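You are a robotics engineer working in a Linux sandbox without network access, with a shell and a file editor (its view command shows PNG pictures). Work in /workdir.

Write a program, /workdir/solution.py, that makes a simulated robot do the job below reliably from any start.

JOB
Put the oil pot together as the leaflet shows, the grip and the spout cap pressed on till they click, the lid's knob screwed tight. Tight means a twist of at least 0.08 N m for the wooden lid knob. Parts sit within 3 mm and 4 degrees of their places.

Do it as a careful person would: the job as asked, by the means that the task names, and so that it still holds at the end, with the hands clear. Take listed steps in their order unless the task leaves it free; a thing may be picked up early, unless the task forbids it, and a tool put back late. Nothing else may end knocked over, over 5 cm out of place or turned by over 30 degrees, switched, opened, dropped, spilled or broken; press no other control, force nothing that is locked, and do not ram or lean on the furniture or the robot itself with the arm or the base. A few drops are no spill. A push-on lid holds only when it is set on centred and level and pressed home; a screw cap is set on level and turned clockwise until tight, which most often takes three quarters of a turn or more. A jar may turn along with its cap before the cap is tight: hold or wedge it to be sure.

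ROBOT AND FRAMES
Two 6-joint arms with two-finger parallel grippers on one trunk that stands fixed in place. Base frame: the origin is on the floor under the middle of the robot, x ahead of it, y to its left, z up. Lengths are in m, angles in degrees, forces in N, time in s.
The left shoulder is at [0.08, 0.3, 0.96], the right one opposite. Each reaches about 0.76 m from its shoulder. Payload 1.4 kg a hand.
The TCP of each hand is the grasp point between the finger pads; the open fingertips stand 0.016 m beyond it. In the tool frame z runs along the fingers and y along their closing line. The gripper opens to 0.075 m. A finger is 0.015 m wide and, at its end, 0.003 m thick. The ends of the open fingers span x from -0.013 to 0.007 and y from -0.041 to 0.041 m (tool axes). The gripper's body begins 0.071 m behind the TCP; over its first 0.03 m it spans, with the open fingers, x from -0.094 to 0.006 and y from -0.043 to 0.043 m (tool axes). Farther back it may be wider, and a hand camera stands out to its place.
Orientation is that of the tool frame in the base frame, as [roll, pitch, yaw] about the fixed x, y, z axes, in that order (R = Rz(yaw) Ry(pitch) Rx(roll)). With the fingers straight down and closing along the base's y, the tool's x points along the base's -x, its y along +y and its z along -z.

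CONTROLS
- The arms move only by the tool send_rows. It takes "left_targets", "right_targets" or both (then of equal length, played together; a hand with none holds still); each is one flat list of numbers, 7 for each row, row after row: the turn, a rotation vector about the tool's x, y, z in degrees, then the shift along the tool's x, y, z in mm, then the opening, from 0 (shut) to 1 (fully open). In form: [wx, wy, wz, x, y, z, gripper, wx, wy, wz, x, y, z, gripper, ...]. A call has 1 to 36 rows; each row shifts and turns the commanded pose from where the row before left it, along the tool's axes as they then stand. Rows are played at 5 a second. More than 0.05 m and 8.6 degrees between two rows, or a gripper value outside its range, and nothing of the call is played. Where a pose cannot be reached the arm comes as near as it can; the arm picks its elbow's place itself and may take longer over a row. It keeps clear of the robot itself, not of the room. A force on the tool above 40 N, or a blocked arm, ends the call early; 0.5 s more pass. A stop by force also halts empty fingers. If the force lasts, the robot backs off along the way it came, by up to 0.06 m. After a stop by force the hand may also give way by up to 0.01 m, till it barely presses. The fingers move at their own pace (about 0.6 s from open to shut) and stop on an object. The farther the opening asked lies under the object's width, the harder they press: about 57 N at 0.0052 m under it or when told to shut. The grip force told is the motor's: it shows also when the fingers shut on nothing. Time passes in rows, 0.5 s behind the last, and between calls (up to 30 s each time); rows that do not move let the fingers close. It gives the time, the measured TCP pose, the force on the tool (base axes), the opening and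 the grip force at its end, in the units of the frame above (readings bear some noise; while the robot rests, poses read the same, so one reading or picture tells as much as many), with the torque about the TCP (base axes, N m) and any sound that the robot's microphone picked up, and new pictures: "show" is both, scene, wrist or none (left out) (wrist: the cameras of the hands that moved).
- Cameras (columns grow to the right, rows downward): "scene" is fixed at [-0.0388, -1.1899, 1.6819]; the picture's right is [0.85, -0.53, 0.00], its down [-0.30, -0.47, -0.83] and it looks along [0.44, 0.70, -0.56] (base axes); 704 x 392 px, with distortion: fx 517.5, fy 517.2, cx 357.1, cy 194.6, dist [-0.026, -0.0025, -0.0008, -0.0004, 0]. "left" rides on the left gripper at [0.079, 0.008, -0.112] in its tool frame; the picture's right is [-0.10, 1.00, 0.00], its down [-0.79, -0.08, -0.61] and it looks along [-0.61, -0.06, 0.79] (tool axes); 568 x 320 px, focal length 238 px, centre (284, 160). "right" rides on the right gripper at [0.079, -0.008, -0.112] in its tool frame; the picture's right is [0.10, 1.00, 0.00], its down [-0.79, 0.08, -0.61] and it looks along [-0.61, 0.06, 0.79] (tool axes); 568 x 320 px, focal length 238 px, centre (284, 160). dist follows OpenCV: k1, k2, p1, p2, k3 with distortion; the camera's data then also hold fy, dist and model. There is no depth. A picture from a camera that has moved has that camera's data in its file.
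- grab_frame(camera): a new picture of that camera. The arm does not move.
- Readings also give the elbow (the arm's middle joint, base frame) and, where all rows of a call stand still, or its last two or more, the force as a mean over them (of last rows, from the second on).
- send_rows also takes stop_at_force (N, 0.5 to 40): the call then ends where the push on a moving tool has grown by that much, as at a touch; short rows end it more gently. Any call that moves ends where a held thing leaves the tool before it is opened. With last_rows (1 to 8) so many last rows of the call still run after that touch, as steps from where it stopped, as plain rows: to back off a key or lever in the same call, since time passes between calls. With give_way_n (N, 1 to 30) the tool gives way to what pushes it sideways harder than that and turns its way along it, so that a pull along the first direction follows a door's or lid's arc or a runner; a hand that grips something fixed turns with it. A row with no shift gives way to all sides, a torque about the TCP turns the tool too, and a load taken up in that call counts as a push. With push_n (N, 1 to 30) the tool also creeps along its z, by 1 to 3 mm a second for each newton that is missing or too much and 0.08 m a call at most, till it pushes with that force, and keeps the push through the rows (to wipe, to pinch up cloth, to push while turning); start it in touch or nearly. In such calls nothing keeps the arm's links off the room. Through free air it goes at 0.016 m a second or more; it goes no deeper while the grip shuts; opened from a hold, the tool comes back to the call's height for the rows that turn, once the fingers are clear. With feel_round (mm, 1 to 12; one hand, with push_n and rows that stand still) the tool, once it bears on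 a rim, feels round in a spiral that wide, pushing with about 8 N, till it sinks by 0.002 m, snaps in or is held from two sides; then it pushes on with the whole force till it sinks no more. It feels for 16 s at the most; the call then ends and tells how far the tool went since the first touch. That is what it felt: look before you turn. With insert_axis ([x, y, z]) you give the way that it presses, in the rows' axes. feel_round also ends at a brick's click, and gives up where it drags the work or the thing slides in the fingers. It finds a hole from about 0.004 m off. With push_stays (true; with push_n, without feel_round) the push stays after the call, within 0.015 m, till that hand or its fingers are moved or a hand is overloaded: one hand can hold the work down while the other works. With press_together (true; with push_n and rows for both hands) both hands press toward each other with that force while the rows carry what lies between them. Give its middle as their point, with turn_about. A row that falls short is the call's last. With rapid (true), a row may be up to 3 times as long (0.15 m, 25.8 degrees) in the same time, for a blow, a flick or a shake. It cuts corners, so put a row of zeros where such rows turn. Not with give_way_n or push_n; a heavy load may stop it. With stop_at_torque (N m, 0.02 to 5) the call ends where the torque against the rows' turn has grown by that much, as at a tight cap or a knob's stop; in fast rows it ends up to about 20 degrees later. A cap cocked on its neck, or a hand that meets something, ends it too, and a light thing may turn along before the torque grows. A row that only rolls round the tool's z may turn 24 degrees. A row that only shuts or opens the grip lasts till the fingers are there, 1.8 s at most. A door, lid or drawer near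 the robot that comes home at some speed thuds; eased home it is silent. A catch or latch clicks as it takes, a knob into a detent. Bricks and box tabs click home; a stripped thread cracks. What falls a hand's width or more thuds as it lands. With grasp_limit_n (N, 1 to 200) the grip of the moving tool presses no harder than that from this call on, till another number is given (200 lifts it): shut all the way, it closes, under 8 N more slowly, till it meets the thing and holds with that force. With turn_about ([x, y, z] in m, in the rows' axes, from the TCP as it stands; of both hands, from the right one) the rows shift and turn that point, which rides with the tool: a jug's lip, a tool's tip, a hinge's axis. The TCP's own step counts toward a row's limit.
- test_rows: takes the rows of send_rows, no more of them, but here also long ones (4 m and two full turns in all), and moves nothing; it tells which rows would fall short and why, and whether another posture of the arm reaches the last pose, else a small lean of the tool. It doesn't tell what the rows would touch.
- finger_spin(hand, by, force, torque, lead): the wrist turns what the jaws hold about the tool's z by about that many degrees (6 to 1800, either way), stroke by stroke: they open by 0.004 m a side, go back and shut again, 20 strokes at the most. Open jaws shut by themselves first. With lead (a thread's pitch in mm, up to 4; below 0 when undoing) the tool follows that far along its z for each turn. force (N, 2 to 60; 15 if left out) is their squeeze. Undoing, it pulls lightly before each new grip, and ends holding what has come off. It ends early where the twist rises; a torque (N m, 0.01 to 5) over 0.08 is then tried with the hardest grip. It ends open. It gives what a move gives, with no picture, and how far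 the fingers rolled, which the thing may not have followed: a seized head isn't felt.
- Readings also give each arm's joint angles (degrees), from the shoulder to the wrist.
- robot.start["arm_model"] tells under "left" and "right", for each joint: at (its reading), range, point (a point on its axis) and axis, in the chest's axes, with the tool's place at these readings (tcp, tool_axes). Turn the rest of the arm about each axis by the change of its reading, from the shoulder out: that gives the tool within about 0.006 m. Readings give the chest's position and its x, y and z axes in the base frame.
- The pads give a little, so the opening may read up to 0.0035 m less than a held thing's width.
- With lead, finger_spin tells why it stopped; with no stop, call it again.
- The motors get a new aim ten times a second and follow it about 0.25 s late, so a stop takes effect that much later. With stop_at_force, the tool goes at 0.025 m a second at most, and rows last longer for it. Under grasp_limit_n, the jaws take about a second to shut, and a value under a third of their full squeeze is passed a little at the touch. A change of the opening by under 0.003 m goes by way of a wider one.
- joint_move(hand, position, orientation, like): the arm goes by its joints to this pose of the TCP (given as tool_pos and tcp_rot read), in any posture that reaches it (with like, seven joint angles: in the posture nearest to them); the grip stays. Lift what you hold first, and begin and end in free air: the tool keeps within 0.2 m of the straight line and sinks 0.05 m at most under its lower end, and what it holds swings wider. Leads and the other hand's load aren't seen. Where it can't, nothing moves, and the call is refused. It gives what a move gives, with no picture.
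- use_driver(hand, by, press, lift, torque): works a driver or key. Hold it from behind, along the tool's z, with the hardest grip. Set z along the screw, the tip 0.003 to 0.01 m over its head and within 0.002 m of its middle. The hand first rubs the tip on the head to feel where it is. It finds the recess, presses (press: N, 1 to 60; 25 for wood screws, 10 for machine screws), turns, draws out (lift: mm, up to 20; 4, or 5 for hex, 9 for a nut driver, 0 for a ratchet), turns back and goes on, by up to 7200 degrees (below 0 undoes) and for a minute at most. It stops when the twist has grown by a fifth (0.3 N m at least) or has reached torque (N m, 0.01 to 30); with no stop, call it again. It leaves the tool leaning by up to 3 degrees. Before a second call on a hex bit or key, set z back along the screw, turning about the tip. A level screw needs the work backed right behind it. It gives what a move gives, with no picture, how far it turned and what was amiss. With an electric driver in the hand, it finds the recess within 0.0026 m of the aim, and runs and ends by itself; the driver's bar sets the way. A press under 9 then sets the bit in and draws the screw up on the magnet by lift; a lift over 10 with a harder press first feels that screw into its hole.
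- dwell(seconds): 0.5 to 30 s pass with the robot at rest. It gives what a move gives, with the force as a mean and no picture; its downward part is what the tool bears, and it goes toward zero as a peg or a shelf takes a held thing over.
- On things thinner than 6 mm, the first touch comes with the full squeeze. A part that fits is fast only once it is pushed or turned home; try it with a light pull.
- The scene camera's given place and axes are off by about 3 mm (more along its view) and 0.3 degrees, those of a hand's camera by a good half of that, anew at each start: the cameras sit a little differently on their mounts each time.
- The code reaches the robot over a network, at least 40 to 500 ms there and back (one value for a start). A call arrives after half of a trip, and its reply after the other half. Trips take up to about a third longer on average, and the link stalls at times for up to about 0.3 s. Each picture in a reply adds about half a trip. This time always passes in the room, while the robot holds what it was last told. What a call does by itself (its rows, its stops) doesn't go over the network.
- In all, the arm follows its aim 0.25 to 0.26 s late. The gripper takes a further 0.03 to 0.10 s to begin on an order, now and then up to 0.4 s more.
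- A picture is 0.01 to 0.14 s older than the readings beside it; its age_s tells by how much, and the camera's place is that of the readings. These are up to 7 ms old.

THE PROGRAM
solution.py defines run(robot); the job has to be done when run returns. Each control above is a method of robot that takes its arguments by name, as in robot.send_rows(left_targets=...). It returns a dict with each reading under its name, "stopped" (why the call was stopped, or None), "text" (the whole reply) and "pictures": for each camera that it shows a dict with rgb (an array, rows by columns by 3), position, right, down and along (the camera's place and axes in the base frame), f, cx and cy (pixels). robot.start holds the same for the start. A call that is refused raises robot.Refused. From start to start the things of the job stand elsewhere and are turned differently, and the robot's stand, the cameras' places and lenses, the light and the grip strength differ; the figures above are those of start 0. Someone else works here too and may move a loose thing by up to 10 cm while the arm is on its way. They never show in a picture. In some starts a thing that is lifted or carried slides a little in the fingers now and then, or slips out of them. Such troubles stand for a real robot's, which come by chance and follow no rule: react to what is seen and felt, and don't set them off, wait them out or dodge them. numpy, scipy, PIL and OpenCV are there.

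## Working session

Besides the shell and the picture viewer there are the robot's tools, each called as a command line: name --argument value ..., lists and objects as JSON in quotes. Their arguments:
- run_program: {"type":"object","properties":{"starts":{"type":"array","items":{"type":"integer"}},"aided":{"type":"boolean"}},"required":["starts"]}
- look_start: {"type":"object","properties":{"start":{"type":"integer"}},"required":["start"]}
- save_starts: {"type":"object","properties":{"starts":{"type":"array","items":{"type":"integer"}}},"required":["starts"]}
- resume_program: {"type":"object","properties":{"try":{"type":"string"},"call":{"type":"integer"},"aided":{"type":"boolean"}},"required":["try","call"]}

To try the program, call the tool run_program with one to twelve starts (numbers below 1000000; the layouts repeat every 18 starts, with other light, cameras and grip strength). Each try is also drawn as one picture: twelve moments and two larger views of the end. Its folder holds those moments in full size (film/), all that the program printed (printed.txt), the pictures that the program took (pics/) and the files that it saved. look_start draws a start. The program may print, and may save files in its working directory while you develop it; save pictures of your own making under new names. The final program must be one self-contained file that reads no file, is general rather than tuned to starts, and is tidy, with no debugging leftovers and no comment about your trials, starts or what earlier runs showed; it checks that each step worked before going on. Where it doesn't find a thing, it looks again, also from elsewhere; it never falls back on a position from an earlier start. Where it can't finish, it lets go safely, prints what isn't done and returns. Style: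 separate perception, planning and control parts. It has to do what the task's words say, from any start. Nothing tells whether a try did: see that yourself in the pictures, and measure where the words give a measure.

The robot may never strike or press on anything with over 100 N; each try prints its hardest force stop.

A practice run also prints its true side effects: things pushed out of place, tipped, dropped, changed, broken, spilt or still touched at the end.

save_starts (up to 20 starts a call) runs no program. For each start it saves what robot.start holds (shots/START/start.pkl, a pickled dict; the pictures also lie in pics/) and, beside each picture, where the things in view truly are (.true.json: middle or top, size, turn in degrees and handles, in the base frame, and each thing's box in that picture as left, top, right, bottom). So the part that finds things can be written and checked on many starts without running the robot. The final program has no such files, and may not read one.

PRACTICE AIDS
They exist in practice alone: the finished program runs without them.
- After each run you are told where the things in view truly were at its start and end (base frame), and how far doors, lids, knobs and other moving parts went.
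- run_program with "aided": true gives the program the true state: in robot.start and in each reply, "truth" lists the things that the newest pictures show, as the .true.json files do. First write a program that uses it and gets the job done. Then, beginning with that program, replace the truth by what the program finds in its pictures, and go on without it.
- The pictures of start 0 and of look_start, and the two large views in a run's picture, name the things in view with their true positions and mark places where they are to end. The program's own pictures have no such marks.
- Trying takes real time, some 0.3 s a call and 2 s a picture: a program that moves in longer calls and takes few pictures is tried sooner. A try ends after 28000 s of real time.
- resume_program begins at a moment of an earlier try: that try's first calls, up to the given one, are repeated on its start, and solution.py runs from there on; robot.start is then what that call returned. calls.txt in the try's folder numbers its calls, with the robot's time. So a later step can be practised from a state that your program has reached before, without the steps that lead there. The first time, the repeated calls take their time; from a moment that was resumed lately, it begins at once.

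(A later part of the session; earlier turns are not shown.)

run_program --starts '[5,6,100,108,132,107,147,152,109,135,120,105]' --aided true

```text
start 5: the program ran to its end; ended at 935 s after 496 calls; force stops 0; side effects: none; picture: runs/022_start5/film.png
truly, at the start (base frame, m): oil pot middle [0.446, -0.057, 0.838], turned -89.0 degrees; filter cup middle [0.453, 0.145, 0.827], turned -89.0 degrees; charcoal cartridge middle [0.322, -0.242, 0.809], turned 46.0 degrees; mesh strainer middle [0.446, -0.254, 0.8], turned -178.0 degrees; oil pot lid middle [0.36, 0.309, 0.805], turned 26.0 degrees; wooden lid knob middle [0.429, -0.385, 0.801], turned 19.0 degrees; wooden grip middle [0.312, -0.11, 0.821], turned -82.0 degrees; spout cap middle [0.344, 0.133, 0.797], turned -113.0 degrees; chilli middle [0.595, -0.35, 0.813], turned -96.0 degrees; chilli middle [0.635, -0.35, 0.812], turned -82.0 degrees; white bowl with a dark rim middle [0.63, 0.2, 0.81], turned -90.0 degrees; green prep board middle [0.416, -0.05, 0.784], turned -89.0 degrees; chip of garlic middle [0.661, 0.209, 0.795], turned -121.0 degrees; top drawer middle [0.521, 0.132, 0.672], slid to 0.0 (shut 0.0, open 0.475); right knob of the stove middle [0.575, 0.55, 0.832], turned to 0.0 degrees (shut 0.0, open 160.0); garlic bulb middle [0.7, -0.3, 0.828], turned -90.0 degrees
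truly, at the end (base frame, m): oil pot middle [0.448, -0.057, 0.838], turned -90.0 degrees; filter cup middle [0.448, -0.049, 0.871], turned -100.0 degrees; mesh strainer middle [0.434, -0.051, 0.9], turned -89.0 degrees; oil pot lid middle [0.447, -0.052, 0.924], turned -47.0 degrees; wooden lid knob middle [0.447, -0.052, 0.945], turned 34.0 degrees; wooden grip middle [0.447, -0.147, 0.843], turned -100.0 degrees; spout cap middle [0.448, 0.034, 0.879], turned -78.0 degrees; chilli middle [0.595, -0.35, 0.813], turned -96.0 degrees; right knob of the stove middle [0.575, 0.55, 0.832], turned to 0.0 degrees (shut 0.0, open 160.0); chilli middle [0.635, -0.35, 0.812], turned -82.0 degrees; green prep board middle [0.416, -0.051, 0.784], turned -89.0 degrees; white bowl with a dark rim middle [0.63, 0.2, 0.81], turned -90.0 degrees
truly, parts that move: top drawer slides from 0 (shut) to 475 (open) mm: 0 at the start, 0 to 0 on the way, 0 at the end; right knob of the stove turns from 0 (shut) to 160 (open) degrees: 0 at the start, 0 to 0 on the way, 0 at the end; second drawer slides from 0 (shut) to 475 (open) mm: 0 at the start, 0 to 0 on the way, 0 at the end; dry goods cupboard door turns from 0 (shut) to 108 (open) degrees: 0 at the start, 0 to 0 on the way, 0 at the end; third drawer slides from 0 (shut) to 475 (open) mm: 0 at the start, 0 to 0 on the way, 0 at the end
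Done: find the parts.
Done: put the grip on.
Done: put the cap on.
Done: put the cup on.
Done: put the cartridge on.
Done: put the strainer on.
Done: put the lid on.
Done: put the knob on.
Done: screw the knob tight.
Done: set the strainer and the lid straight.
The oil pot is put together.

start 6: the program ran to its end; ended at 937 s after 516 calls; force stops 0; side effects: none; picture: runs/022_start6/film.png
truly, at the start (base frame, m): oil pot middle [0.531, -0.035, 0.838], turned 178.0 degrees; filter cup middle [0.56, 0.145, 0.827], turned -90.0 degrees; charcoal cartridge middle [0.427, -0.312, 0.809], turned -96.0 degrees; mesh strainer middle [0.552, -0.383, 0.8], turned -92.0 degrees; oil pot lid middle [0.508, 0.314, 0.805], turned -122.0 degrees; wooden lid knob middle [0.43, -0.409, 0.801], turned 34.0 degrees; wooden grip middle [0.451, 0.177, 0.821], turned -3.0 degrees; spout cap middle [0.428, -0.222, 0.797], turned 26.0 degrees; green prep board middle [0.52, -0.05, 0.784], turned -90.0 degrees; chilli middle [0.695, -0.35, 0.813], turned -96.0 degrees; chilli middle [0.735, -0.35, 0.812], turned -82.0 degrees; top drawer middle [0.621, 0.132, 0.672], slid to 0.0 (shut 0.0, open 0.475); white bowl with a dark rim middle [0.73, 0.2, 0.81], turned -90.0 degrees; right knob of the stove middle [0.675, 0.55, 0.832], turned to 0.0 degrees (shut 0.0, open 160.0); garlic bulb middle [0.8, -0.3, 0.828], turned -90.0 degrees; wooden board middle [0.8, -0.345, 0.791], turned 0.0 degrees
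truly, at the end (base frame, m): oil pot middle [0.536, -0.041, 0.838], turned -175.0 degrees; filter cup middle [0.544, -0.039, 0.871], turned -121.0 degrees; mesh strainer middle [0.541, -0.027, 0.9], turned -175.0 degrees; oil pot lid middle [0.544, -0.04, 0.924], turned -167.0 degrees; wooden lid knob middle [0.544, -0.04, 0.945], turned 70.0 degrees; wooden grip middle [0.446, -0.048, 0.843], turned -19.0 degrees; chilli middle [0.695, -0.35, 0.813], turned -96.0 degrees
truly, parts that move: top drawer slides from 0 (shut) to 475 (open) mm: 0 at the start, 0 to 0 on the way, 0 at the end; right knob of the stove turns from 0 (shut) to 160 (open) degrees: 0 at the start, 0 to 0 on the way, 0 at the end; dry goods cupboard door turns from 0 (shut) to 108 (open) degrees: 0 at the start, 0 to 0 on the way, 0 at the end; second drawer slides from 0 (shut) to 475 (open) mm: 0 at the start, 0 to 0 on the way, 0 at the end; third drawer slides from 0 (shut) to 475 (open) mm: 0 at the start, 0 to 0 on the way, 0 at the end
Done: find the parts.
Done: put the grip on.
Done: put the cap on.
Done: put the cup on.
Done: put the cartridge on.
Done: put the strainer on.
Done: put the lid on.
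Done: put the knob on.
Done: screw the knob tight.
Done: set the strainer and the lid straight.
The oil pot is put together.

start 100: the program ran to its end; ended at 1058 s after 577 calls; force stops 0; side effects: none; picture: runs/022_start100/film.png
truly, at the start (base frame, m): oil pot middle [0.578, -0.061, 0.838], turned 100.0 degrees; filter cup middle [0.541, 0.193, 0.827], turned -174.0 degrees; charcoal cartridge middle [0.437, -0.463, 0.806], turned 19.0 degrees; mesh strainer middle [0.562, -0.397, 0.8], turned 16.0 degrees; oil pot lid middle [0.52, 0.361, 0.804], turned 75.0 degrees; wooden lid knob middle [0.421, -0.215, 0.801], turned 102.0 degrees; wooden grip middle [0.543, -0.241, 0.821], turned -11.0 degrees; spout cap middle [0.391, -0.065, 0.791], turned 90.0 degrees
truly, at the end (base frame, m): oil pot middle [0.582, -0.058, 0.838], turned 99.0 degrees; filter cup middle [0.584, -0.064, 0.871], turned 159.0 degrees; mesh strainer middle [0.596, -0.063, 0.9], turned 100.0 degrees; oil pot lid middle [0.585, -0.065, 0.924], turned -19.0 degrees; wooden lid knob middle [0.585, -0.065, 0.945], turned 108.0 degrees; wooden grip middle [0.569, 0.031, 0.843], turned -24.0 degrees; spout cap middle [0.596, -0.148, 0.879], turned -48.0 degrees; chilli middle [0.695, -0.35, 0.813], turned -96.0 degrees
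truly, parts that move: right knob of the stove turns from 0 (shut) to 160 (open) degrees: 0 at the start, 0 to 0 on the way, 0 at the end; top drawer slides from 0 (shut) to 475 (open) mm: 0 at the start, 0 to 0 on the way, 0 at the end; dry goods cupboard door turns from 0 (shut) to 108 (open) degrees: 0 at the start, 0 to 0 on the way, 0 at the end; second drawer slides from 0 (shut) to 475 (open) mm: 0 at the start, 0 to 0 on the way, 0 at the end; third drawer slides from 0 (shut) to 475 (open) mm: 0 at the start, 0 to 0 on the way, 0 at the end
Done: find the parts.
Done: put the grip on.
Setback: the cap cannot be made out.
Done: put the cap on.
Done: put the cup on.
Done: put the cartridge on.
Done: put the strainer on.
Setback: stopped in row 13 (left hand): the held thing left the tool; the commanded pose is now the measured one.
Done: put the lid on.
Done: put the knob on.
Done: screw the knob tight.
Done: set the strainer and the lid straight.
The oil pot is put together.

start 108: the program ran to its end; ended at 977 s after 518 calls; force stops 0; side effects: none; picture: runs/022_start108/film.png
truly, at the start (base frame, m): oil pot middle [0.517, -0.17, 0.838], turned 104.0 degrees; filter cup middle [0.51, 0.045, 0.827], turned -90.0 degrees; charcoal cartridge middle [0.54, -0.544, 0.809], turned 61.0 degrees; mesh strainer middle [0.497, -0.355, 0.8], turned -90.0 degrees; oil pot lid middle [0.407, 0.222, 0.805], turned -147.0 degrees; wooden lid knob middle [0.444, -0.521, 0.801], turned 87.0 degrees; wooden grip middle [0.391, -0.14, 0.821], turned 32.0 degrees; spout cap middle [0.375, -0.345, 0.797], turned -115.0 degrees; green prep board middle [0.47, -0.15, 0.784], turned -90.0 degrees; right knob of the stove middle [0.625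, 0.45, 0.832], turned to 0.0 degrees (shut 0.0, open 160.0)
truly, at the end (base frame, m): oil pot middle [0.52, -0.172, 0.838], turned 103.0 degrees; filter cup middle [0.522, -0.178, 0.871], turned -92.0 degrees; mesh strainer middle [0.534, -0.176, 0.9], turned 104.0 degrees; oil pot lid middle [0.522, -0.178, 0.924], turned 144.0 degrees; wooden lid knob middle [0.522, -0.178, 0.945], turned 115.0 degrees; wooden grip middle [0.499, -0.085, 0.843], turned 9.0 degrees; spout cap middle [0.541, -0.261, 0.879], turned -102.0 degrees; green prep board middle [0.47, -0.15, 0.784], turned -90.0 degrees; right knob of the stove middle [0.625, 0.45, 0.832], turned to 0.0 degrees (shut 0.0, open 160.0); chilli middle [0.645, -0.45, 0.813], turned -96.0 degrees; chilli middle [0.685, -0.45, 0.812], turned -82.0 degrees
truly, parts that move: right knob of the stove turns from 0 (shut) to 160 (open) degrees: 0 at the start, 0 to 0 on the way, 0 at the end; top drawer slides from 0 (shut) to 475 (open) mm: 0 at the start, 0 to 0 on the way, 0 at the end; second drawer slides from 0 (shut) to 475 (open) mm: 0 at the start, 0 to 0 on the way, 0 at the end; dry goods cupboard door turns from 0 (shut) to 108 (open) degrees: 0 at the start, 0 to 0 on the way, 0 at the end; third drawer slides from 0 (shut) to 475 (open) mm: 0 at the start, 0 to 0 on the way, 0 at the end
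Done: find the parts.
Done: put the grip on.
Done: put the cap on.
Done: put the cup on.
Done: put the cartridge on.
Done: put the strainer on.
Done: put the lid on.
Done: put the knob on.
Done: screw the knob tight.
Done: set the strainer and the lid straight.
The oil pot is put together.

start 132: the program ran to its end; ended at 727 s after 483 calls; force stops 0; side effects: op cap is still touched; picture: runs/022_start132/film.png
truly, at the start (base frame, m): oil pot middle [0.531, -0.035, 0.838], turned 178.0 degrees; filter cup middle [0.56, 0.145, 0.827], turned -90.0 degrees; charcoal cartridge middle [0.427, -0.312, 0.809], turned -96.0 degrees; mesh strainer middle [0.552, -0.383, 0.8], turned -92.0 degrees; oil pot lid middle [0.508, 0.314, 0.805], turned -122.0 degrees; wooden lid knob middle [0.43, -0.409, 0.801], turned 34.0 degrees; wooden grip middle [0.451, 0.177, 0.821], turned -3.0 degrees; spout cap middle [0.428, -0.222, 0.797], turned 26.0 degrees; green prep board middle [0.52, -0.05, 0.784], turned -90.0 degrees; chilli middle [0.695, -0.35, 0.813], turned -96.0 degrees; chilli middle [0.735, -0.35, 0.812], turned -82.0 degrees; wooden board middle [0.8, -0.345, 0.791], turned 0.0 degrees; oil pot leaflet middle [0.765, -0.055, 0.9], turned -90.0 degrees; dry goods cupboard door middle [0.419, -0.296, 0.448], turned to 0.0 degrees (shut 0.0, open 108.0)
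truly, at the end (base frame, m): oil pot middle [0.576, -0.053, 0.838], turned -151.0 degrees; filter cup middle [0.56, 0.145, 0.827], turned -90.0 degrees; mesh strainer middle [0.552, -0.383, 0.8], turned -92.0 degrees; oil pot lid middle [0.508, 0.314, 0.805], turned -122.0 degrees; wooden grip middle [0.498, -0.097, 0.843], turned 7.0 degrees; spout cap middle [0.667, -0.027, 0.913], turned 55.0 degrees; oil pot leaflet middle [0.765, -0.055, 0.9], turned -90.0 degrees; green prep board middle [0.52, -0.05, 0.784], turned -90.0 degrees; white bowl with a dark rim middle [0.73, 0.2, 0.81], turned -90.0 degrees; top drawer middle [0.621, 0.132, 0.672], slid to 0.0 (shut 0.0, open 0.475); garlic bulb middle [0.8, -0.3, 0.828], turned -90.0 degrees; chilli middle [0.695, -0.35, 0.813], turned -96.0 degrees; chilli middle [0.735, -0.35, 0.812], turned -82.0 degrees; wooden board middle [0.8, -0.345, 0.791], turned 0.0 degrees; ginger root middle [0.89, -0.345, 0.816], turned -70.0 degrees; second drawer middle [0.621, 0.132, 0.553], slid to 0.0 (shut 0.0, open 0.475)
truly, parts that move: dry goods cupboard door turns from 0 (shut) to 108 (open) degrees: 0 at the start, 0 to 0 on the way, 0 at the end; right knob of the stove turns from 0 (shut) to 160 (open) degrees: 0 at the start, 0 to 0 on the way, 0 at the end; top drawer slides from 0 (shut) to 475 (open) mm: 0 at the start, 0 to 0 on the way, 0 at the end; second drawer slides from 0 (shut) to 475 (open) mm: 0 at the start, 0 to 0 on the way, 0 at the end; third drawer slides from 0 (shut) to 475 (open) mm: 0 at the start, 0 to 0 on the way, 0 at the end
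Done: find the parts.
Done: put the grip on.
Setback: stopped in row 3 (right hand): the arm was blocked; the commanded pose is now the measured one.
Setback: the right hand is at the end of its reach.
Setback: stopped in row 2 (right hand): the arm was blocked (hand on something outside); the commanded pose is now the measured one.
Setback: the pot is not where it was.
Setback: the cap does not go on.
Setback: stopped in row 3 (right hand): the arm was blocked (hand on something outside); the commanded pose is now the measured one.
Setback: the right hand is at the end of its reach.
Setback: stopped in row 2 (right hand): the arm was blocked (hand on something outside); the commanded pose is now the measured one.
Setback: the cap does not go on.
Setback: the cap does not go on.
Setback: stopped in row 2 (right hand): the arm was blocked (hand on something outside); the commanded pose is now the measured one.
Setback: stopped in row 2 (right hand): the arm was blocked (hand on something outside); the commanded pose is now the measured one.
Setback: the cap did not click.
Setback: stopped in row 3 (right hand): the arm was blocked (hand on something outside); the commanded pose is now the measured one.
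Setback: stopped in row 2 (right hand): the arm was blocked (hand on something outside); the commanded pose is now the measured one.
Setback: the cap did not click.
Setback: the cap cannot be put down as it is held.
Setback: the cap cannot be put down as it is held.
Setback: the cap cannot be put down as it is held.
Setback: the cap cannot be put down as it is held.
Setback: the cap cannot be put down as it is held.
Setback: the cap cannot be put down as it is held.
Setback: the cap cannot be put down as it is held.
Setback: the cap cannot be put down as it is held.
Setback: the cap cannot be put down as it is held.
Setback: the cap cannot be put down as it is held.
Setback: the cap cannot be put down as it is held.
Setback: the cap cannot be put down as it is held.
Setback: the cap cannot be put down as it is held.
Setback: the cap cannot be put down as it is held.
Setback: the cap cannot be put down as it is held.
Setback: the cap cannot be put down as it is held.
Not done: put the cap on; put the cup on; put the cartridge on; put the strainer on; put the lid on; put the knob on; screw the knob tight; set the strainer and the lid straight; take the hands clear.

start 107: the program ran to its end; ended at 793 s after 415 calls; force stops 0; side effects: none; picture: runs/022_start107/film.png
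truly, at the start (base frame, m): oil pot middle [0.432, -0.102, 0.838], turned -3.0 degrees; filter cup middle [0.51, 0.095, 0.827], turned -90.0 degrees; charcoal cartridge middle [0.545, -0.515, 0.806], turned 34.0 degrees; mesh strainer middle [0.516, -0.276, 0.8], turned 16.0 degrees; oil pot lid middle [0.538, 0.252, 0.805], turned 173.0 degrees; wooden lid knob middle [0.395, -0.478, 0.801], turned 8.0 degrees; wooden grip middle [0.365, -0.255, 0.821], turned 113.0 degrees; spout cap middle [0.406, 0.085, 0.797], turned 121.0 degrees; green prep board middle [0.47, -0.1, 0.784], turned -90.0 degrees; right knob of the stove middle [0.625, 0.5, 0.832], turned to 0.0 degrees (shut 0.0, open 160.0); chilli middle [0.645, -0.4, 0.813], turned -96.0 degrees
truly, at the end (base frame, m): oil pot middle [0.432, -0.102, 0.838], turned -3.0 degrees; filter cup middle [0.425, -0.102, 0.871], turned -124.0 degrees; mesh strainer middle [0.424, -0.116, 0.9], turned -2.0 degrees; oil pot lid middle [0.426, -0.103, 0.924], turned 113.0 degrees; wooden lid knob middle [0.426, -0.103, 0.945], turned 37.0 degrees; wooden grip middle [0.522, -0.106, 0.843], turned 99.0 degrees; spout cap middle [0.341, -0.098, 0.879], turned 70.0 degrees; right knob of the stove middle [0.625, 0.5, 0.832], turned to 0.0 degrees (shut 0.0, open 160.0); green prep board middle [0.47, -0.1, 0.784], turned -90.0 degrees; chilli middle [0.645, -0.4, 0.813], turned -96.0 degrees; chilli middle [0.685, -0.4, 0.812], turned -82.0 degrees
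truly, parts that move: right knob of the stove turns from 0 (shut) to 160 (open) degrees: 0 at the start, 0 to 0 on the way, 0 at the end; top drawer slides from 0 (shut) to 475 (open) mm: 0 at the start, 0 to 0 on the way, 0 at the end; dry goods cupboard door turns from 0 (shut) to 108 (open) degrees: 0 at the start, 0 to 0 on the way, 0 at the end; second drawer slides from 0 (shut) to 475 (open) mm: 0 at the start, 0 to 0 on the way, 0 at the end; third drawer slides from 0 (shut) to 475 (open) mm: 0 at the start, 0 to 0 on the way, 0 at the end
Done: find the parts.
Done: put the grip on.
Done: put the cap on.
Done: put the cup on.
Done: put the cartridge on.
Done: put the strainer on.
Done: put the lid on.
Done: put the knob on.
Done: screw the knob tight.
Done: set the strainer and the lid straight.
The oil pot is put together.

start 147: the program ran to its end; ended at 1010 s after 494 calls; force stops 0; side effects: none; picture: runs/022_start147/film.png
truly, at the start (base frame, m): oil pot middle [0.516, 0.001, 0.838], turned 71.0 degrees; filter cup middle [0.539, 0.194, 0.827], turned 89.0 degrees; charcoal cartridge middle [0.373, -0.244, 0.809], turned -168.0 degrees; mesh strainer middle [0.498, -0.33, 0.8], turned 78.0 degrees; oil pot lid middle [0.409, 0.35, 0.805], turned -73.0 degrees; wooden lid knob middle [0.371, -0.17, 0.801], turned 95.0 degrees; wooden grip middle [0.367, -0.032, 0.821], turned 52.0 degrees; spout cap middle [0.399, 0.017, 0.797], turned 111.0 degrees; chilli middle [0.645, -0.3, 0.813], turned -96.0 degrees; chilli middle [0.685, -0.3, 0.812], turned -82.0 degrees; white bowl with a dark rim middle [0.68, 0.25, 0.81], turned -90.0 degrees; top drawer middle [0.571, 0.182, 0.672], slid to 0.0 (shut 0.0, open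 0.475); green prep board middle [0.47, 0.0, 0.784], turned -90.0 degrees; garlic bulb middle [0.75, -0.25, 0.828], turned -90.0 degrees; wooden board middle [0.75, -0.295, 0.791], turned 0.0 degrees; right knob of the stove middle [0.625, 0.6, 0.832], turned to 0.0 degrees (shut 0.0, open 160.0)
truly, at the end (base frame, m): oil pot middle [0.518, 0.001, 0.838], turned 71.0 degrees; filter cup middle [0.516, -0.005, 0.871], turned 62.0 degrees; mesh strainer middle [0.527, -0.009, 0.9], turned 71.0 degrees; oil pot lid middle [0.515, -0.006, 0.924], turned -141.0 degrees; wooden lid knob middle [0.515, -0.006, 0.945], turned 104.0 degrees; wooden grip middle [0.546, 0.086, 0.843], turned 80.0 degrees; spout cap middle [0.489, -0.086, 0.879], turned 68.0 degrees; chilli middle [0.645, -0.3, 0.813], turned -96.0 degrees; right knob of the stove middle [0.625, 0.6, 0.832], turned to 0.0 degrees (shut 0.0, open 160.0); chilli middle [0.685, -0.3, 0.812], turned -82.0 degrees
truly, parts that move: top drawer slides from 0 (shut) to 475 (open) mm: 0 at the start, 0 to 0 on the way, 0 at the end; right knob of the stove turns from 0 (shut) to 160 (open) degrees: 0 at the start, 0 to 0 on the way, 0 at the end; dry goods cupboard door turns from 0 (shut) to 108 (open) degrees: 0 at the start, 0 to 0 on the way, 0 at the end; second drawer slides from 0 (shut) to 475 (open) mm: 0 at the start, 0 to 0 on the way, 0 at the end
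Done: find the parts.
Done: put the grip on.
Done: put the cap on.
Done: put the cup on.
Done: put the cartridge on.
Setback: the strainer cannot be made out.
Done: put the strainer on.
Done: put the lid on.
Done: put the knob on.
Done: screw the knob tight.
Done: set the strainer and the lid straight.
The oil pot is put together.

start 152: the program ran to its end; ended at 1026 s after 485 calls; force stops 0; side effects: none; picture: runs/022_start152/film.png
truly, at the start (base frame, m): oil pot middle [0.502, -0.143, 0.838], turned -90.0 degrees; filter cup middle [0.511, 0.059, 0.827], turned -90.0 degrees; charcoal cartridge middle [0.384, -0.343, 0.809], turned -79.0 degrees; mesh strainer middle [0.499, -0.341, 0.8], turned -90.0 degrees; oil pot lid middle [0.415, 0.258, 0.805], turned -108.0 degrees; wooden lid knob middle [0.53, -0.446, 0.801], turned 42.0 degrees; wooden grip middle [0.376, -0.084, 0.821], turned 169.0 degrees; spout cap middle [0.423, -0.424, 0.797], turned 98.0 degrees; green prep board middle [0.472, -0.136, 0.784], turned -90.0 degrees; right knob of the stove middle [0.625, 0.45, 0.832], turned to 0.0 degrees (shut 0.0, open 160.0); oil pot leaflet middle [0.715, -0.155, 0.9], turned -90.0 degrees
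truly, at the end (base frame, m): oil pot middle [0.503, -0.144, 0.838], turned -91.0 degrees; filter cup middle [0.504, -0.135, 0.871], turned -111.0 degrees; mesh strainer middle [0.49, -0.136, 0.9], turned -90.0 degrees; oil pot lid middle [0.505, -0.137, 0.924], turned -173.0 degrees; wooden lid knob middle [0.505, -0.137, 0.945], turned 51.0 degrees; wooden grip middle [0.502, -0.234, 0.843], turned 150.0 degrees; green prep board middle [0.472, -0.136, 0.784], turned -90.0 degrees; right knob of the stove middle [0.625, 0.45, 0.832], turned to 0.0 degrees (shut 0.0, open 160.0); chilli middle [0.645, -0.45, 0.813], turned -96.0 degrees; chilli middle [0.685, -0.45, 0.812], turned -82.0 degrees
truly, parts that move: right knob of the stove turns from 0 (shut) to 160 (open) degrees: 0 at the start, 0 to 0 on the way, 0 at the end; top drawer slides from 0 (shut) to 475 (open) mm: 0 at the start, 0 to 0 on the way, 0 at the end; second drawer slides from 0 (shut) to 475 (open) mm: 0 at the start, 0 to 0 on the way, 0 at the end; dry goods cupboard door turns from 0 (shut) to 108 (open) degrees: 0 at the start, 0 to 0 on the way, 0 at the end; right pan cupboard door turns from 0 (shut) to 108 (open) degrees: 0 at the start, 0 to 0 on the way, 0 at the end
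Done: find the parts.
Done: put the grip on.
Done: put the cap on.
Done: put the cup on.
Done: put the cartridge on.
Done: put the strainer on.
Done: put the lid on.
Done: put the knob on.
Done: screw the knob tight.
Done: set the strainer and the lid straight.
The oil pot is put together.

start 109: the program ran to its end; ended at 849 s after 464 calls; force stops 0; side effects: none; picture: runs/022_start109/film.png
truly, at the start (base frame, m): oil pot middle [0.496, 0.007, 0.838], turned -91.0 degrees; filter cup middle [0.508, 0.208, 0.827], turned -91.0 degrees; charcoal cartridge middle [0.411, -0.347, 0.809], turned -106.0 degrees; mesh strainer middle [0.49, -0.191, 0.8], turned -91.0 degrees; oil pot lid middle [0.408, 0.4, 0.805], turned -101.0 degrees; wooden lid knob middle [0.378, -0.249, 0.801], turned 36.0 degrees; wooden grip middle [0.362, 0.077, 0.821], turned 93.0 degrees; spout cap middle [0.393, 0.019, 0.797], turned -51.0 degrees; chilli middle [0.645, -0.3, 0.813], turned -96.0 degrees; chilli middle [0.685, -0.3, 0.812], turned -82.0 degrees; green prep board middle [0.466, 0.014, 0.784], turned -91.0 degrees; wooden board middle [0.75, -0.295, 0.791], turned 0.0 degrees; oil pot leaflet middle [0.715, -0.005, 0.9], turned -90.0 degrees; dry goods cupboard door middle [0.369, -0.246, 0.448], turned to 0.0 degrees (shut 0.0, open 108.0)
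truly, at the end (base frame, m): oil pot middle [0.497, 0.006, 0.838], turned -92.0 degrees; filter cup middle [0.498, 0.013, 0.871], turned -114.0 degrees; mesh strainer middle [0.484, 0.013, 0.9], turned -91.0 degrees; oil pot lid middle [0.496, 0.012, 0.924], turned -164.0 degrees; wooden lid knob middle [0.496, 0.012, 0.945], turned 40.0 degrees; wooden grip middle [0.494, -0.084, 0.843], turned 61.0 degrees; chilli middle [0.645, -0.3, 0.813], turned -96.0 degrees; right knob of the stove middle [0.625, 0.6, 0.832], turned to 0.0 degrees (shut 0.0, open 160.0); chilli middle [0.685, -0.3, 0.812], turned -82.0 degrees
truly, parts that move: dry goods cupboard door turns from 0 (shut) to 108 (open) degrees: 0 at the start, 0 to 0 on the way, 0 at the end; right knob of the stove turns from 0 (shut) to 160 (open) degrees: 0 at the start, 0 to 0 on the way, 0 at the end; top drawer slides from 0 (shut) to 475 (open) mm: 0 at the start, 0 to 0 on the way, 0 at the end; second drawer slides from 0 (shut) to 475 (open) mm: 0 at the start, 0 to 0 on the way, 0 at the end; right pan cupboard door turns from 0 (shut) to 108 (open) degrees: 0 at the start, 0 to 0 on the way, 0 at the end
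Done: find the parts.
Done: put the grip on.
Done: put the cap on.
Done: put the cup on.
Done: put the cartridge on.
Done: put the strainer on.
Done: put the lid on.
Done: put the knob on.
Done: screw the knob tight.
Done: set the strainer and the lid straight.
The oil pot is put together.

start 135: the program ran to its end; ended at 936 s after 508 calls; force stops 0; side effects: none; picture: runs/022_start135/film.png
truly, at the start (base frame, m): oil pot middle [0.401, 0.04, 0.838], turned -90.0 degrees; filter cup middle [0.418, 0.23, 0.827], turned 76.0 degrees; charcoal cartridge middle [0.442, -0.234, 0.809], turned 150.0 degrees; mesh strainer middle [0.283, -0.193, 0.8], turned -27.0 degrees; oil pot lid middle [0.317, 0.431, 0.805], turned -144.0 degrees; wooden lid knob middle [0.289, -0.342, 0.801], turned -149.0 degrees; wooden grip middle [0.464, -0.104, 0.821], turned -151.0 degrees; spout cap middle [0.285, 0.031, 0.797], turned 129.0 degrees; chilli middle [0.545, -0.25, 0.813], turned -96.0 degrees; chilli middle [0.585, -0.25, 0.812], turned -82.0 degrees; wooden board middle [0.65, -0.245, 0.791], turned 0.0 degrees; green prep board middle [0.371, 0.048, 0.784], turned -90.0 degrees; oil pot leaflet middle [0.615, 0.045, 0.9], turned -90.0 degrees; top drawer middle [0.471, 0.232, 0.672], slid to 0.0 (shut 0.0, open 0.475); white bowl with a dark rim middle [0.58, 0.3, 0.81], turned -90.0 degrees
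truly, at the end (base frame, m): oil pot middle [0.402, 0.041, 0.838], turned -91.0 degrees; filter cup middle [0.402, 0.049, 0.871], turned 44.0 degrees; mesh strainer middle [0.389, 0.049, 0.9], turned -90.0 degrees; oil pot lid middle [0.402, 0.047, 0.924], turned 142.0 degrees; wooden lid knob middle [0.402, 0.047, 0.945], turned -65.0 degrees; wooden grip middle [0.4, -0.049, 0.843], turned -105.0 degrees; chilli middle [0.545, -0.25, 0.813], turned -96.0 degrees; white bowl with a dark rim middle [0.58, 0.3, 0.81], turned -90.0 degrees; chilli middle [0.585, -0.25, 0.812], turned -82.0 degrees; right knob of the stove middle [0.525, 0.65, 0.832], turned to 0.0 degrees (shut 0.0, open 160.0); top drawer middle [0.471, 0.232, 0.672], slid to 0.0 (shut 0.0, open 0.475); green prep board middle [0.371, 0.048, 0.784], turned -90.0 degrees; saucepan middle [0.652, 0.526, 0.967], turned -125.0 degrees; wooden board middle [0.65, -0.245, 0.791], turned 0.0 degrees; garlic bulb middle [0.65, -0.2, 0.828], turned -90.0 degrees
truly, parts that move: top drawer slides from 0 (shut) to 475 (open) mm: 0 at the start, 0 to 0 on the way, 0 at the end; right knob of the stove turns from 0 (shut) to 160 (open) degrees: 0 at the start, 0 to 0 on the way, 0 at the end; second drawer slides from 0 (shut) to 475 (open) mm: 0 at the start, 0 to 0 on the way, 0 at the end; dry goods cupboard door turns from 0 (shut) to 108 (open) degrees: 0 at the start, 0 to 0 on the way, 0 at the end
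Done: find the parts.
Done: put the grip on.
Done: put the cap on.
Done: put the cup on.
Done: put the cartridge on.
Done: put the strainer on.
Done: put the lid on.
Done: put the knob on.
Done: screw the knob tight.
Done: set the strainer and the lid straight.
The oil pot is put together.

start 120: the program ran to its end; ended at 992 s after 539 calls; force stops 0; side effects: none; picture: runs/022_start120/film.png
truly, at the start (base frame, m): oil pot middle [0.5, -0.107, 0.838], turned -90.0 degrees; filter cup middle [0.51, 0.095, 0.827], turned -90.0 degrees; charcoal cartridge middle [0.526, -0.468, 0.809], turned 108.0 degrees; mesh strainer middle [0.481, -0.322, 0.8], turned 19.0 degrees; oil pot lid middle [0.39, 0.267, 0.805], turned 63.0 degrees; wooden lid knob middle [0.393, -0.485, 0.801], turned -4.0 degrees; wooden grip middle [0.411, 0.158, 0.821], turned 51.0 degrees; spout cap middle [0.414, 0.097, 0.797], turned -32.0 degrees; green prep board middle [0.47, -0.1, 0.784], turned -90.0 degrees; right knob of the stove middle [0.625, 0.5, 0.832], turned to 0.0 degrees (shut 0.0, open 160.0)
truly, at the end (base frame, m): oil pot middle [0.501, -0.107, 0.838], turned -91.0 degrees; filter cup middle [0.502, -0.099, 0.871], turned -80.0 degrees; mesh strainer middle [0.488, -0.1, 0.9], turned -89.0 degrees; oil pot lid middle [0.502, -0.101, 0.924], turned -3.0 degrees; wooden lid knob middle [0.502, -0.101, 0.945], turned 32.0 degrees; wooden grip middle [0.5, -0.197, 0.843], turned 13.0 degrees; spout cap middle [0.503, -0.016, 0.879], turned -69.0 degrees; right knob of the stove middle [0.625, 0.5, 0.832], turned to 0.0 degrees (shut 0.0, open 160.0); green prep board middle [0.47, -0.1, 0.784], turned -90.0 degrees; chilli middle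 [0.645, -0.4, 0.813], turned -96.0 degrees; chilli middle [0.685, -0.4, 0.812], turned -82.0 degrees
truly, parts that move: right knob of the stove turns from 0 (shut) to 160 (open) degrees: 0 at the start, 0 to 0 on the way, 0 at the end; top drawer slides from 0 (shut) to 475 (open) mm: 0 at the start, 0 to 0 on the way, 0 at the end; second drawer slides from 0 (shut) to 475 (open) mm: 0 at the start, 0 to 0 on the way, 0 at the end; third drawer slides from 0 (shut) to 475 (open) mm: 0 at the start, 0 to 0 on the way, 0 at the end; dry goods cupboard door turns from 0 (shut) to 108 (open) degrees: 0 at the start, 0 to 0 on the way, 0 at the end; right pan cupboard door turns from 0 (shut) to 108 (open) degrees: 0 at the start, 0 to 0 on the way, 0 at the end
Done: find the parts.
Done: put the grip on.
Done: put the cap on.
Done: put the cup on.
Done: put the cartridge on.
Done: put the strainer on.
Done: put the lid on.
Done: put the knob on.
Done: screw the knob tight.
Done: set the strainer and the lid straight.
The oil pot is put together.

start 105: the program ran to its end; ended at 945 s after 529 calls; force stops 0; side effects: none; picture: runs/022_start105/film.png
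truly, at the start (base frame, m): oil pot middle [0.493, -0.058, 0.838], turned -89.0 degrees; filter cup middle [0.499, 0.144, 0.827], turned -89.0 degrees; charcoal cartridge middle [0.467, -0.436, 0.809], turned -127.0 degrees; mesh strainer middle [0.518, -0.295, 0.8], turned -170.0 degrees; oil pot lid middle [0.484, 0.298, 0.805], turned -103.0 degrees; wooden lid knob middle [0.388, -0.248, 0.801], turned 149.0 degrees; wooden grip middle [0.357, 0.237, 0.821], turned -56.0 degrees; spout cap middle [0.377, -0.062, 0.797], turned -48.0 degrees; chilli middle [0.645, -0.35, 0.813], turned -96.0 degrees; green prep board middle [0.463, -0.052, 0.784], turned -89.0 degrees; chilli middle [0.685, -0.35, 0.812], turned -82.0 degrees; white bowl with a dark rim middle [0.68, 0.2, 0.81], turned -90.0 degrees; top drawer middle [0.571, 0.132, 0.672], slid to 0.0 (shut 0.0, open 0.475); right knob of the stove middle [0.625, 0.55, 0.832], turned to 0.0 degrees (shut 0.0, open 160.0); garlic bulb middle [0.75, -0.3, 0.828], turned -90.0 degrees; wooden board middle [0.75, -0.345, 0.791], turned 0.0 degrees
truly, at the end (base frame, m): oil pot middle [0.495, -0.058, 0.838], turned -90.0 degrees; filter cup middle [0.496, -0.049, 0.871], turned -129.0 degrees; mesh strainer middle [0.483, -0.051, 0.9], turned -88.0 degrees; oil pot lid middle [0.495, -0.052, 0.924], turned -165.0 degrees; wooden lid knob middle [0.495, -0.052, 0.945], turned 147.0 degrees; wooden grip middle [0.496, -0.148, 0.843], turned -67.0 degrees; spout cap middle [0.495, 0.033, 0.879], turned 0.0 degrees; chilli middle [0.645, -0.35, 0.813], turned -96.0 degrees; right knob of the stove middle [0.625, 0.55, 0.832], turned to 0.0 degrees (shut 0.0, open 160.0); green prep board middle [0.464, -0.052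, 0.784], turned -89.0 degrees; chilli middle [0.685, -0.35, 0.812], turned -82.0 degrees
truly, parts that move: top drawer slides from 0 (shut) to 475 (open) mm: 0 at the start, 0 to 0 on the way, 0 at the end; right knob of the stove turns from 0 (shut) to 160 (open) degrees: 0 at the start, 0 to 0 on the way, 0 at the end; dry goods cupboard door turns from 0 (shut) to 108 (open) degrees: 0 at the start, 0 to 0 on the way, 0 at the end; second drawer slides from 0 (shut) to 475 (open) mm: 0 at the start, 0 to 0 on the way, 0 at the end; third drawer slides from 0 (shut) to 475 (open) mm: 0 at the start, 0 to 0 on the way, 0 at the end
Done: find the parts.
Setback: the grip does not go on.
Done: put the grip on.
Done: put the cap on.
Done: put the cup on.
Done: put the cartridge on.
Done: put the strainer on.
Done: put the lid on.
Done: put the knob on.
Done: screw the knob tight.
Done: set the strainer and the lid straight.
The oil pot is put together.
```

```bash
cd /workdir; for s in 132 6; do echo == $s; awk '/step 2/{f=1} f' runs/022_start$s/trace.txt | grep -v "look" | grep -A14 "took cap" | cut -c1-330 | head -16; done; cat dev/calls.py
```

```text
== 132
[73 144s 208r] took cap right lean 45 err[ 3.2  0.3 -1.1] tilt 0.8/1
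[74 150s 215r]   travel right [614.5 -41.9 923.6] q [25. 49. 56. 29. 90. -1.] err [-0.5  3.7 -2.  -0.1  0.1  0.4]
[76 157s 227r]   travel left [ 469.9   54.3 1010.4] q [31. 15. 89. 31. 89. -0.] err [ 1.7 -0.8  0.2 -0.1 -0.3 -0.4]
[81 162s 236r]   settle right [-0.4  0.3 -0.7 -0.1  0.3 -0. ]
[85 166s 242r]   settle right [-0.2 -0.1  0.2 -0.1  0.   0.2]
[85 166s 242r] lined cap err[ 4.6  1.9 -2. ] tilt 0.2/10 pot err[ 0.1  0.4 -0. ] tilt 0.1/0 yaw 0.4 ['right', 'left']
[92 172s 252r]   sink 3.2 -0.9,0.5,16.2 L-5 F1 | 0.7,0.8,17.0 L2 F3 | -0.5,0.0,11.2 L3 F2 | 0.9,0.7,9.5 L7 F-0 | 2.1,0.8,8.3 L10 F2 | 2.4,1.5,3.5 L9 F1 | 2.4,1.7,3.2 L12 F1
[100 179s 267r]   TEXT {} stopped in row 3 (right hand): the arm was blocked; the commanded pose is now the measured one
[102 184s 271r] SETBACK <run_path>.Setback: stopped in row 3 (right hand): the arm was blocked; the commanded pose is now the measured one
[102 184s 271r]   backoff left [ 468.5   54.5 1011.1]
[103 185s 273r]   backoff right [616.3 -37.2 934.4]
[103 185s 273r] CHECKPOINT rec
[104 190s 280r]   travel left [285.6 381.9 999. ] q [-20.  -4. 102.  74.  90.  -0.] err [ 1.1  1.2 -1.1  0.  -0.  -0.2]
[105 193s 284r]   travel right [616.7 -49.4 923.6] q [ 18.  53.  53.  32.  55. -31.] err [ 6.6 -2.7  6.1  0.5 -1.7 -0.5]
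[107 199s 295r]   travel left [570.8  74.8 984. ] q [ 18.  42.  53.  48.  61. -33.] err [ 3.8 -3.  -2.2 -0.2 -0.2 -0.9]
== 6
[75 147s 204r] took cap right lean 46 err[ 0.9  1.7 -0.4] tilt 1.8/1
[76 153s 212r]   travel right [612.4 -40.3 923.9] q [25. 48. 59. 26. 90. -1.] err [-0.7  1.7 -2.2  0.   0.2  0.2]
[78 160s 221r]   travel left [ 468.1   55.5 1010.3] q [30. 15. 89. 32. 89. -1.] err [ 0.8 -3.7 -0.  -0.2 -0.3 -0.4]
[82 164s 228r]   settle right [ 0.5  0.3  1.9  0.  -0.1  0.2]
[85 167s 234r]   settle right [ 0.5  0.2  2.  -0.1 -0.1  0.1]
[85 167s 234r] lined cap err[-0.9  1.4  0. ] tilt 0.2/0 pot err[-1.6  1.1 -0.1] tilt 0.1/0 yaw 0.5 ['right', 'left']
[89 171s 241r]   sink 11.5 0.7,0.5,16.5 L3 F1 | 1.2,1.1,13.2 L6 F3 | 1.0,1.5,12.2 L11 F5 | 2.9,2.4,11.5 L16 F5
[91 172s 245r]   TEXT {} heard: snap
[91 174s 245r]   press 0.3,4.7,1.6 L57 F10 | 2.0,6.3,-0.8 L69 F8
[93 177s 251r]   fingers right 31.8 -> 32.3 0.0
[98 183s 258r] PUT cap pot [0.533, -0.042, 0.838] -174.0
[98 183s 258r]    SITS cap [-0.9 -1.6 -0.9 -1.5  6.   0. ] TRUE[-0.1  1.6 -0.3] t0
[98 183s 258r] CHECKPOINT step 3
[99 190s 265r]   travel right [ 285.6 -382.1  999. ] q [-18.  -3. 103.  72.  93.   2.] err [-3.1 -1.6  1.3 -0.2  0.2 -0.3]
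[100 193s 268r]   travel left [529.7 103.2 919.6] q [22. 29. 88. 24. 88. -2.] err [ 1.1 -1.6 -1.1 -0.2 -0.3 -0.2]
exec(open('/workdir/dev/off.py').read())
np.set_printoptions(suppress=True,linewidth=220,precision=1)
def aims(run):
    L,_=pickle.load(open(f'/workdir/runs/{run}/spy.pkl','rb'))
    ck=L[0].get('ck'); S=ck['start'] if ck else L[0]
    CH={h:Chain(S,h) for h in HANDS}; A={h:ck['arms'][h][0] if ck else read_hand(S,h).pose for h in HANDS}
    for r in L:
        if r['call']=='send_rows':
            h=[k for k in r['args'] if 'targets' in k][0][:-8]; R=np.reshape(r['args'][h+'_targets'],(-1,7))
            for row in R: A[h]=A[h]@step_to_pose(np.r_[row[3:6]*MM,row[:3]*DEG])
            rd=read_hand(r,h)
            if r['stopped'] or 'out of reach' in r['text']: A[h]=rd.pose
            yield r,h,R,rd,A[h],CH[h]
if __name__=='__main__':
  for r,h,R,rd,A,ch in aims(sys.argv[1]):
    if int(sys.argv[2])<=r['n']<=int(sys.argv[3]):
        print(r['n'],h[0],len(R),'pos',(rd.pose[:3,3]*1000).round(),'lag',(rd.pose-A)[:3,3]*1000,'q',rd.joints/DEG,'q-aim',(ch.solve(rd.pose)-ch.solve(A))[:4]/DEG,'F',rd.force.round(),'w',round(rd.opening*1000),'pic' if r.get('pictures') else '',(r['stopped'] or '')[:60])
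```

```bash
cd /workdir && for s in 5 100 108 107 147 152 109 135 120 105; do echo "== $s"; grep -B3 "  press" runs/022_start$s/trace.txt | grep "press\|sink" | sed 's/\[[0-9]* [0-9]*s [0-9]*r\]//' | awk -F'|' '/sink/{printf "  sink..%s", $NF; next} {print}' | cut -c1-260; done
```

```text
== 5
  sink.. 0.3,0.3,3.8 L13 F7   press 
  sink.. 0.2,-0.6,3.9 L12 F5   press -0.5,-1.2,3.7 L9 F-0 | -0.7,-1.6,3.4 L14 F5 | -0.8,-1.8,3.6 L19 F7 | -1.0,-2.1,3.2 L23 F8 | -1.4,-3.0,2.6 L27 F7 | -2.2,-3.1,1.2 L32 F8
== 100
  sink.. 1.1,-0.3,3.7 L15 F4   press 
  sink.. 3.4,1.1,11.1 L17 F5   press 0.8,2.6,1.0 L45 F7
== 108
  sink.. 0.3,0.1,3.7 L15 F6   press 
  sink.. 2.3,-0.9,2.1 L14 F6   press 2.3,0.5,2.3 L12 F2 | 2.4,1.4,1.7 L17 F2 | 2.4,1.8,1.4 L22 F5 | 2.0,2.0,1.1 L27 F9 | 1.9,1.9,-0.0 L32 F9
== 107
  sink.. 1.3,-0.2,2.7 L13 F9   press 
  sink.. 0.6,-0.9,3.9 L13 F7   press 1.1,-0.6,4.2 L11 F3 | 1.7,0.0,3.8 L16 F4 | 1.7,0.0,3.5 L21 F6 | 2.0,0.3,3.2 L26 F8 | 2.2,0.4,3.3 L32 F10 | 1.9,1.0,2.0 L37 F11
== 147
  sink.. 0.6,-0.7,2.9 L12 F5   press 
  sink.. 1.0,-0.1,5.0 L15 F6   press 0.1,1.0,5.1 L10 F1 | -0.1,1.4,4.8 L14 F1 | -0.1,1.6,4.3 L18 F8 | -0.4,1.6,4.1 L23 F5 | -0.4,1.8,3.8 L27 F10 | -0.8,1.7,2.6 L32 F12
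== 152
  sink.. 0.0,-0.0,3.8 L15 F9   press 
  sink.. 0.4,0.4,4.3 L15 F4   press 1.2,-1.2,4.7 L13 F3 | 1.6,-2.0,4.3 L19 F7 | 1.2,-1.6,4.1 L25 F9 | 1.1,-2.0,3.3 L30 F5 | 1.3,-2.3,3.3 L36 F10 | 1.0,-2.3,1.8 L42 F11
== 109
  sink.. -0.2,0.6,3.4 L14 F7   press 
  sink.. 0.7,-0.4,4.0 L12 F6   press 0.3,-1.2,4.4 L12 F3 | 0.1,-1.6,4.0 L18 F5 | 0.1,-2.0,3.5 L23 F9 | -0.1,-2.2,3.4 L29 F10 | -0.9,-1.7,2.2 L33 F10
== 135
  sink.. -0.2,0.1,3.1 L12 F9   press 
  sink.. 0.4,-0.1,3.8 L12 F8   press -0.6,-1.3,4.5 L8 F4 | -1.1,-1.8,3.8 L11 F4 | -1.2,-2.2,3.7 L14 F9 | -1.0,-1.9,3.3 L17 F8 | -1.5,-2.4,3.1 L20 F8 | -2.1,-2.1,2.0 L23 F10
== 120
  sink.. 0.8,0.2,3.4 L12 F6   press 
  sink.. 0.6,-0.9,4.1 L14 F5   press 0.1,-1.1,5.0 L14 F5 | -0.1,-1.2,4.0 L20 F5 | -0.4,-1.7,3.9 L26 F7 | -1.3,-1.9,2.8 L32 F8
== 105
  sink.. 1.5,0.9,4.0 L14 F8   press 
  sink.. 0.9,-0.4,4.1 L13 F6   press -0.1,-1.4,3.9 L12 F2 | -0.2,-1.6,3.8 L17 F5 | -0.4,-1.8,3.8 L23 F7 | -1.2,-2.9,3.1 L28 F7 | -1.6,-2.2,2.0 L33 F7
```

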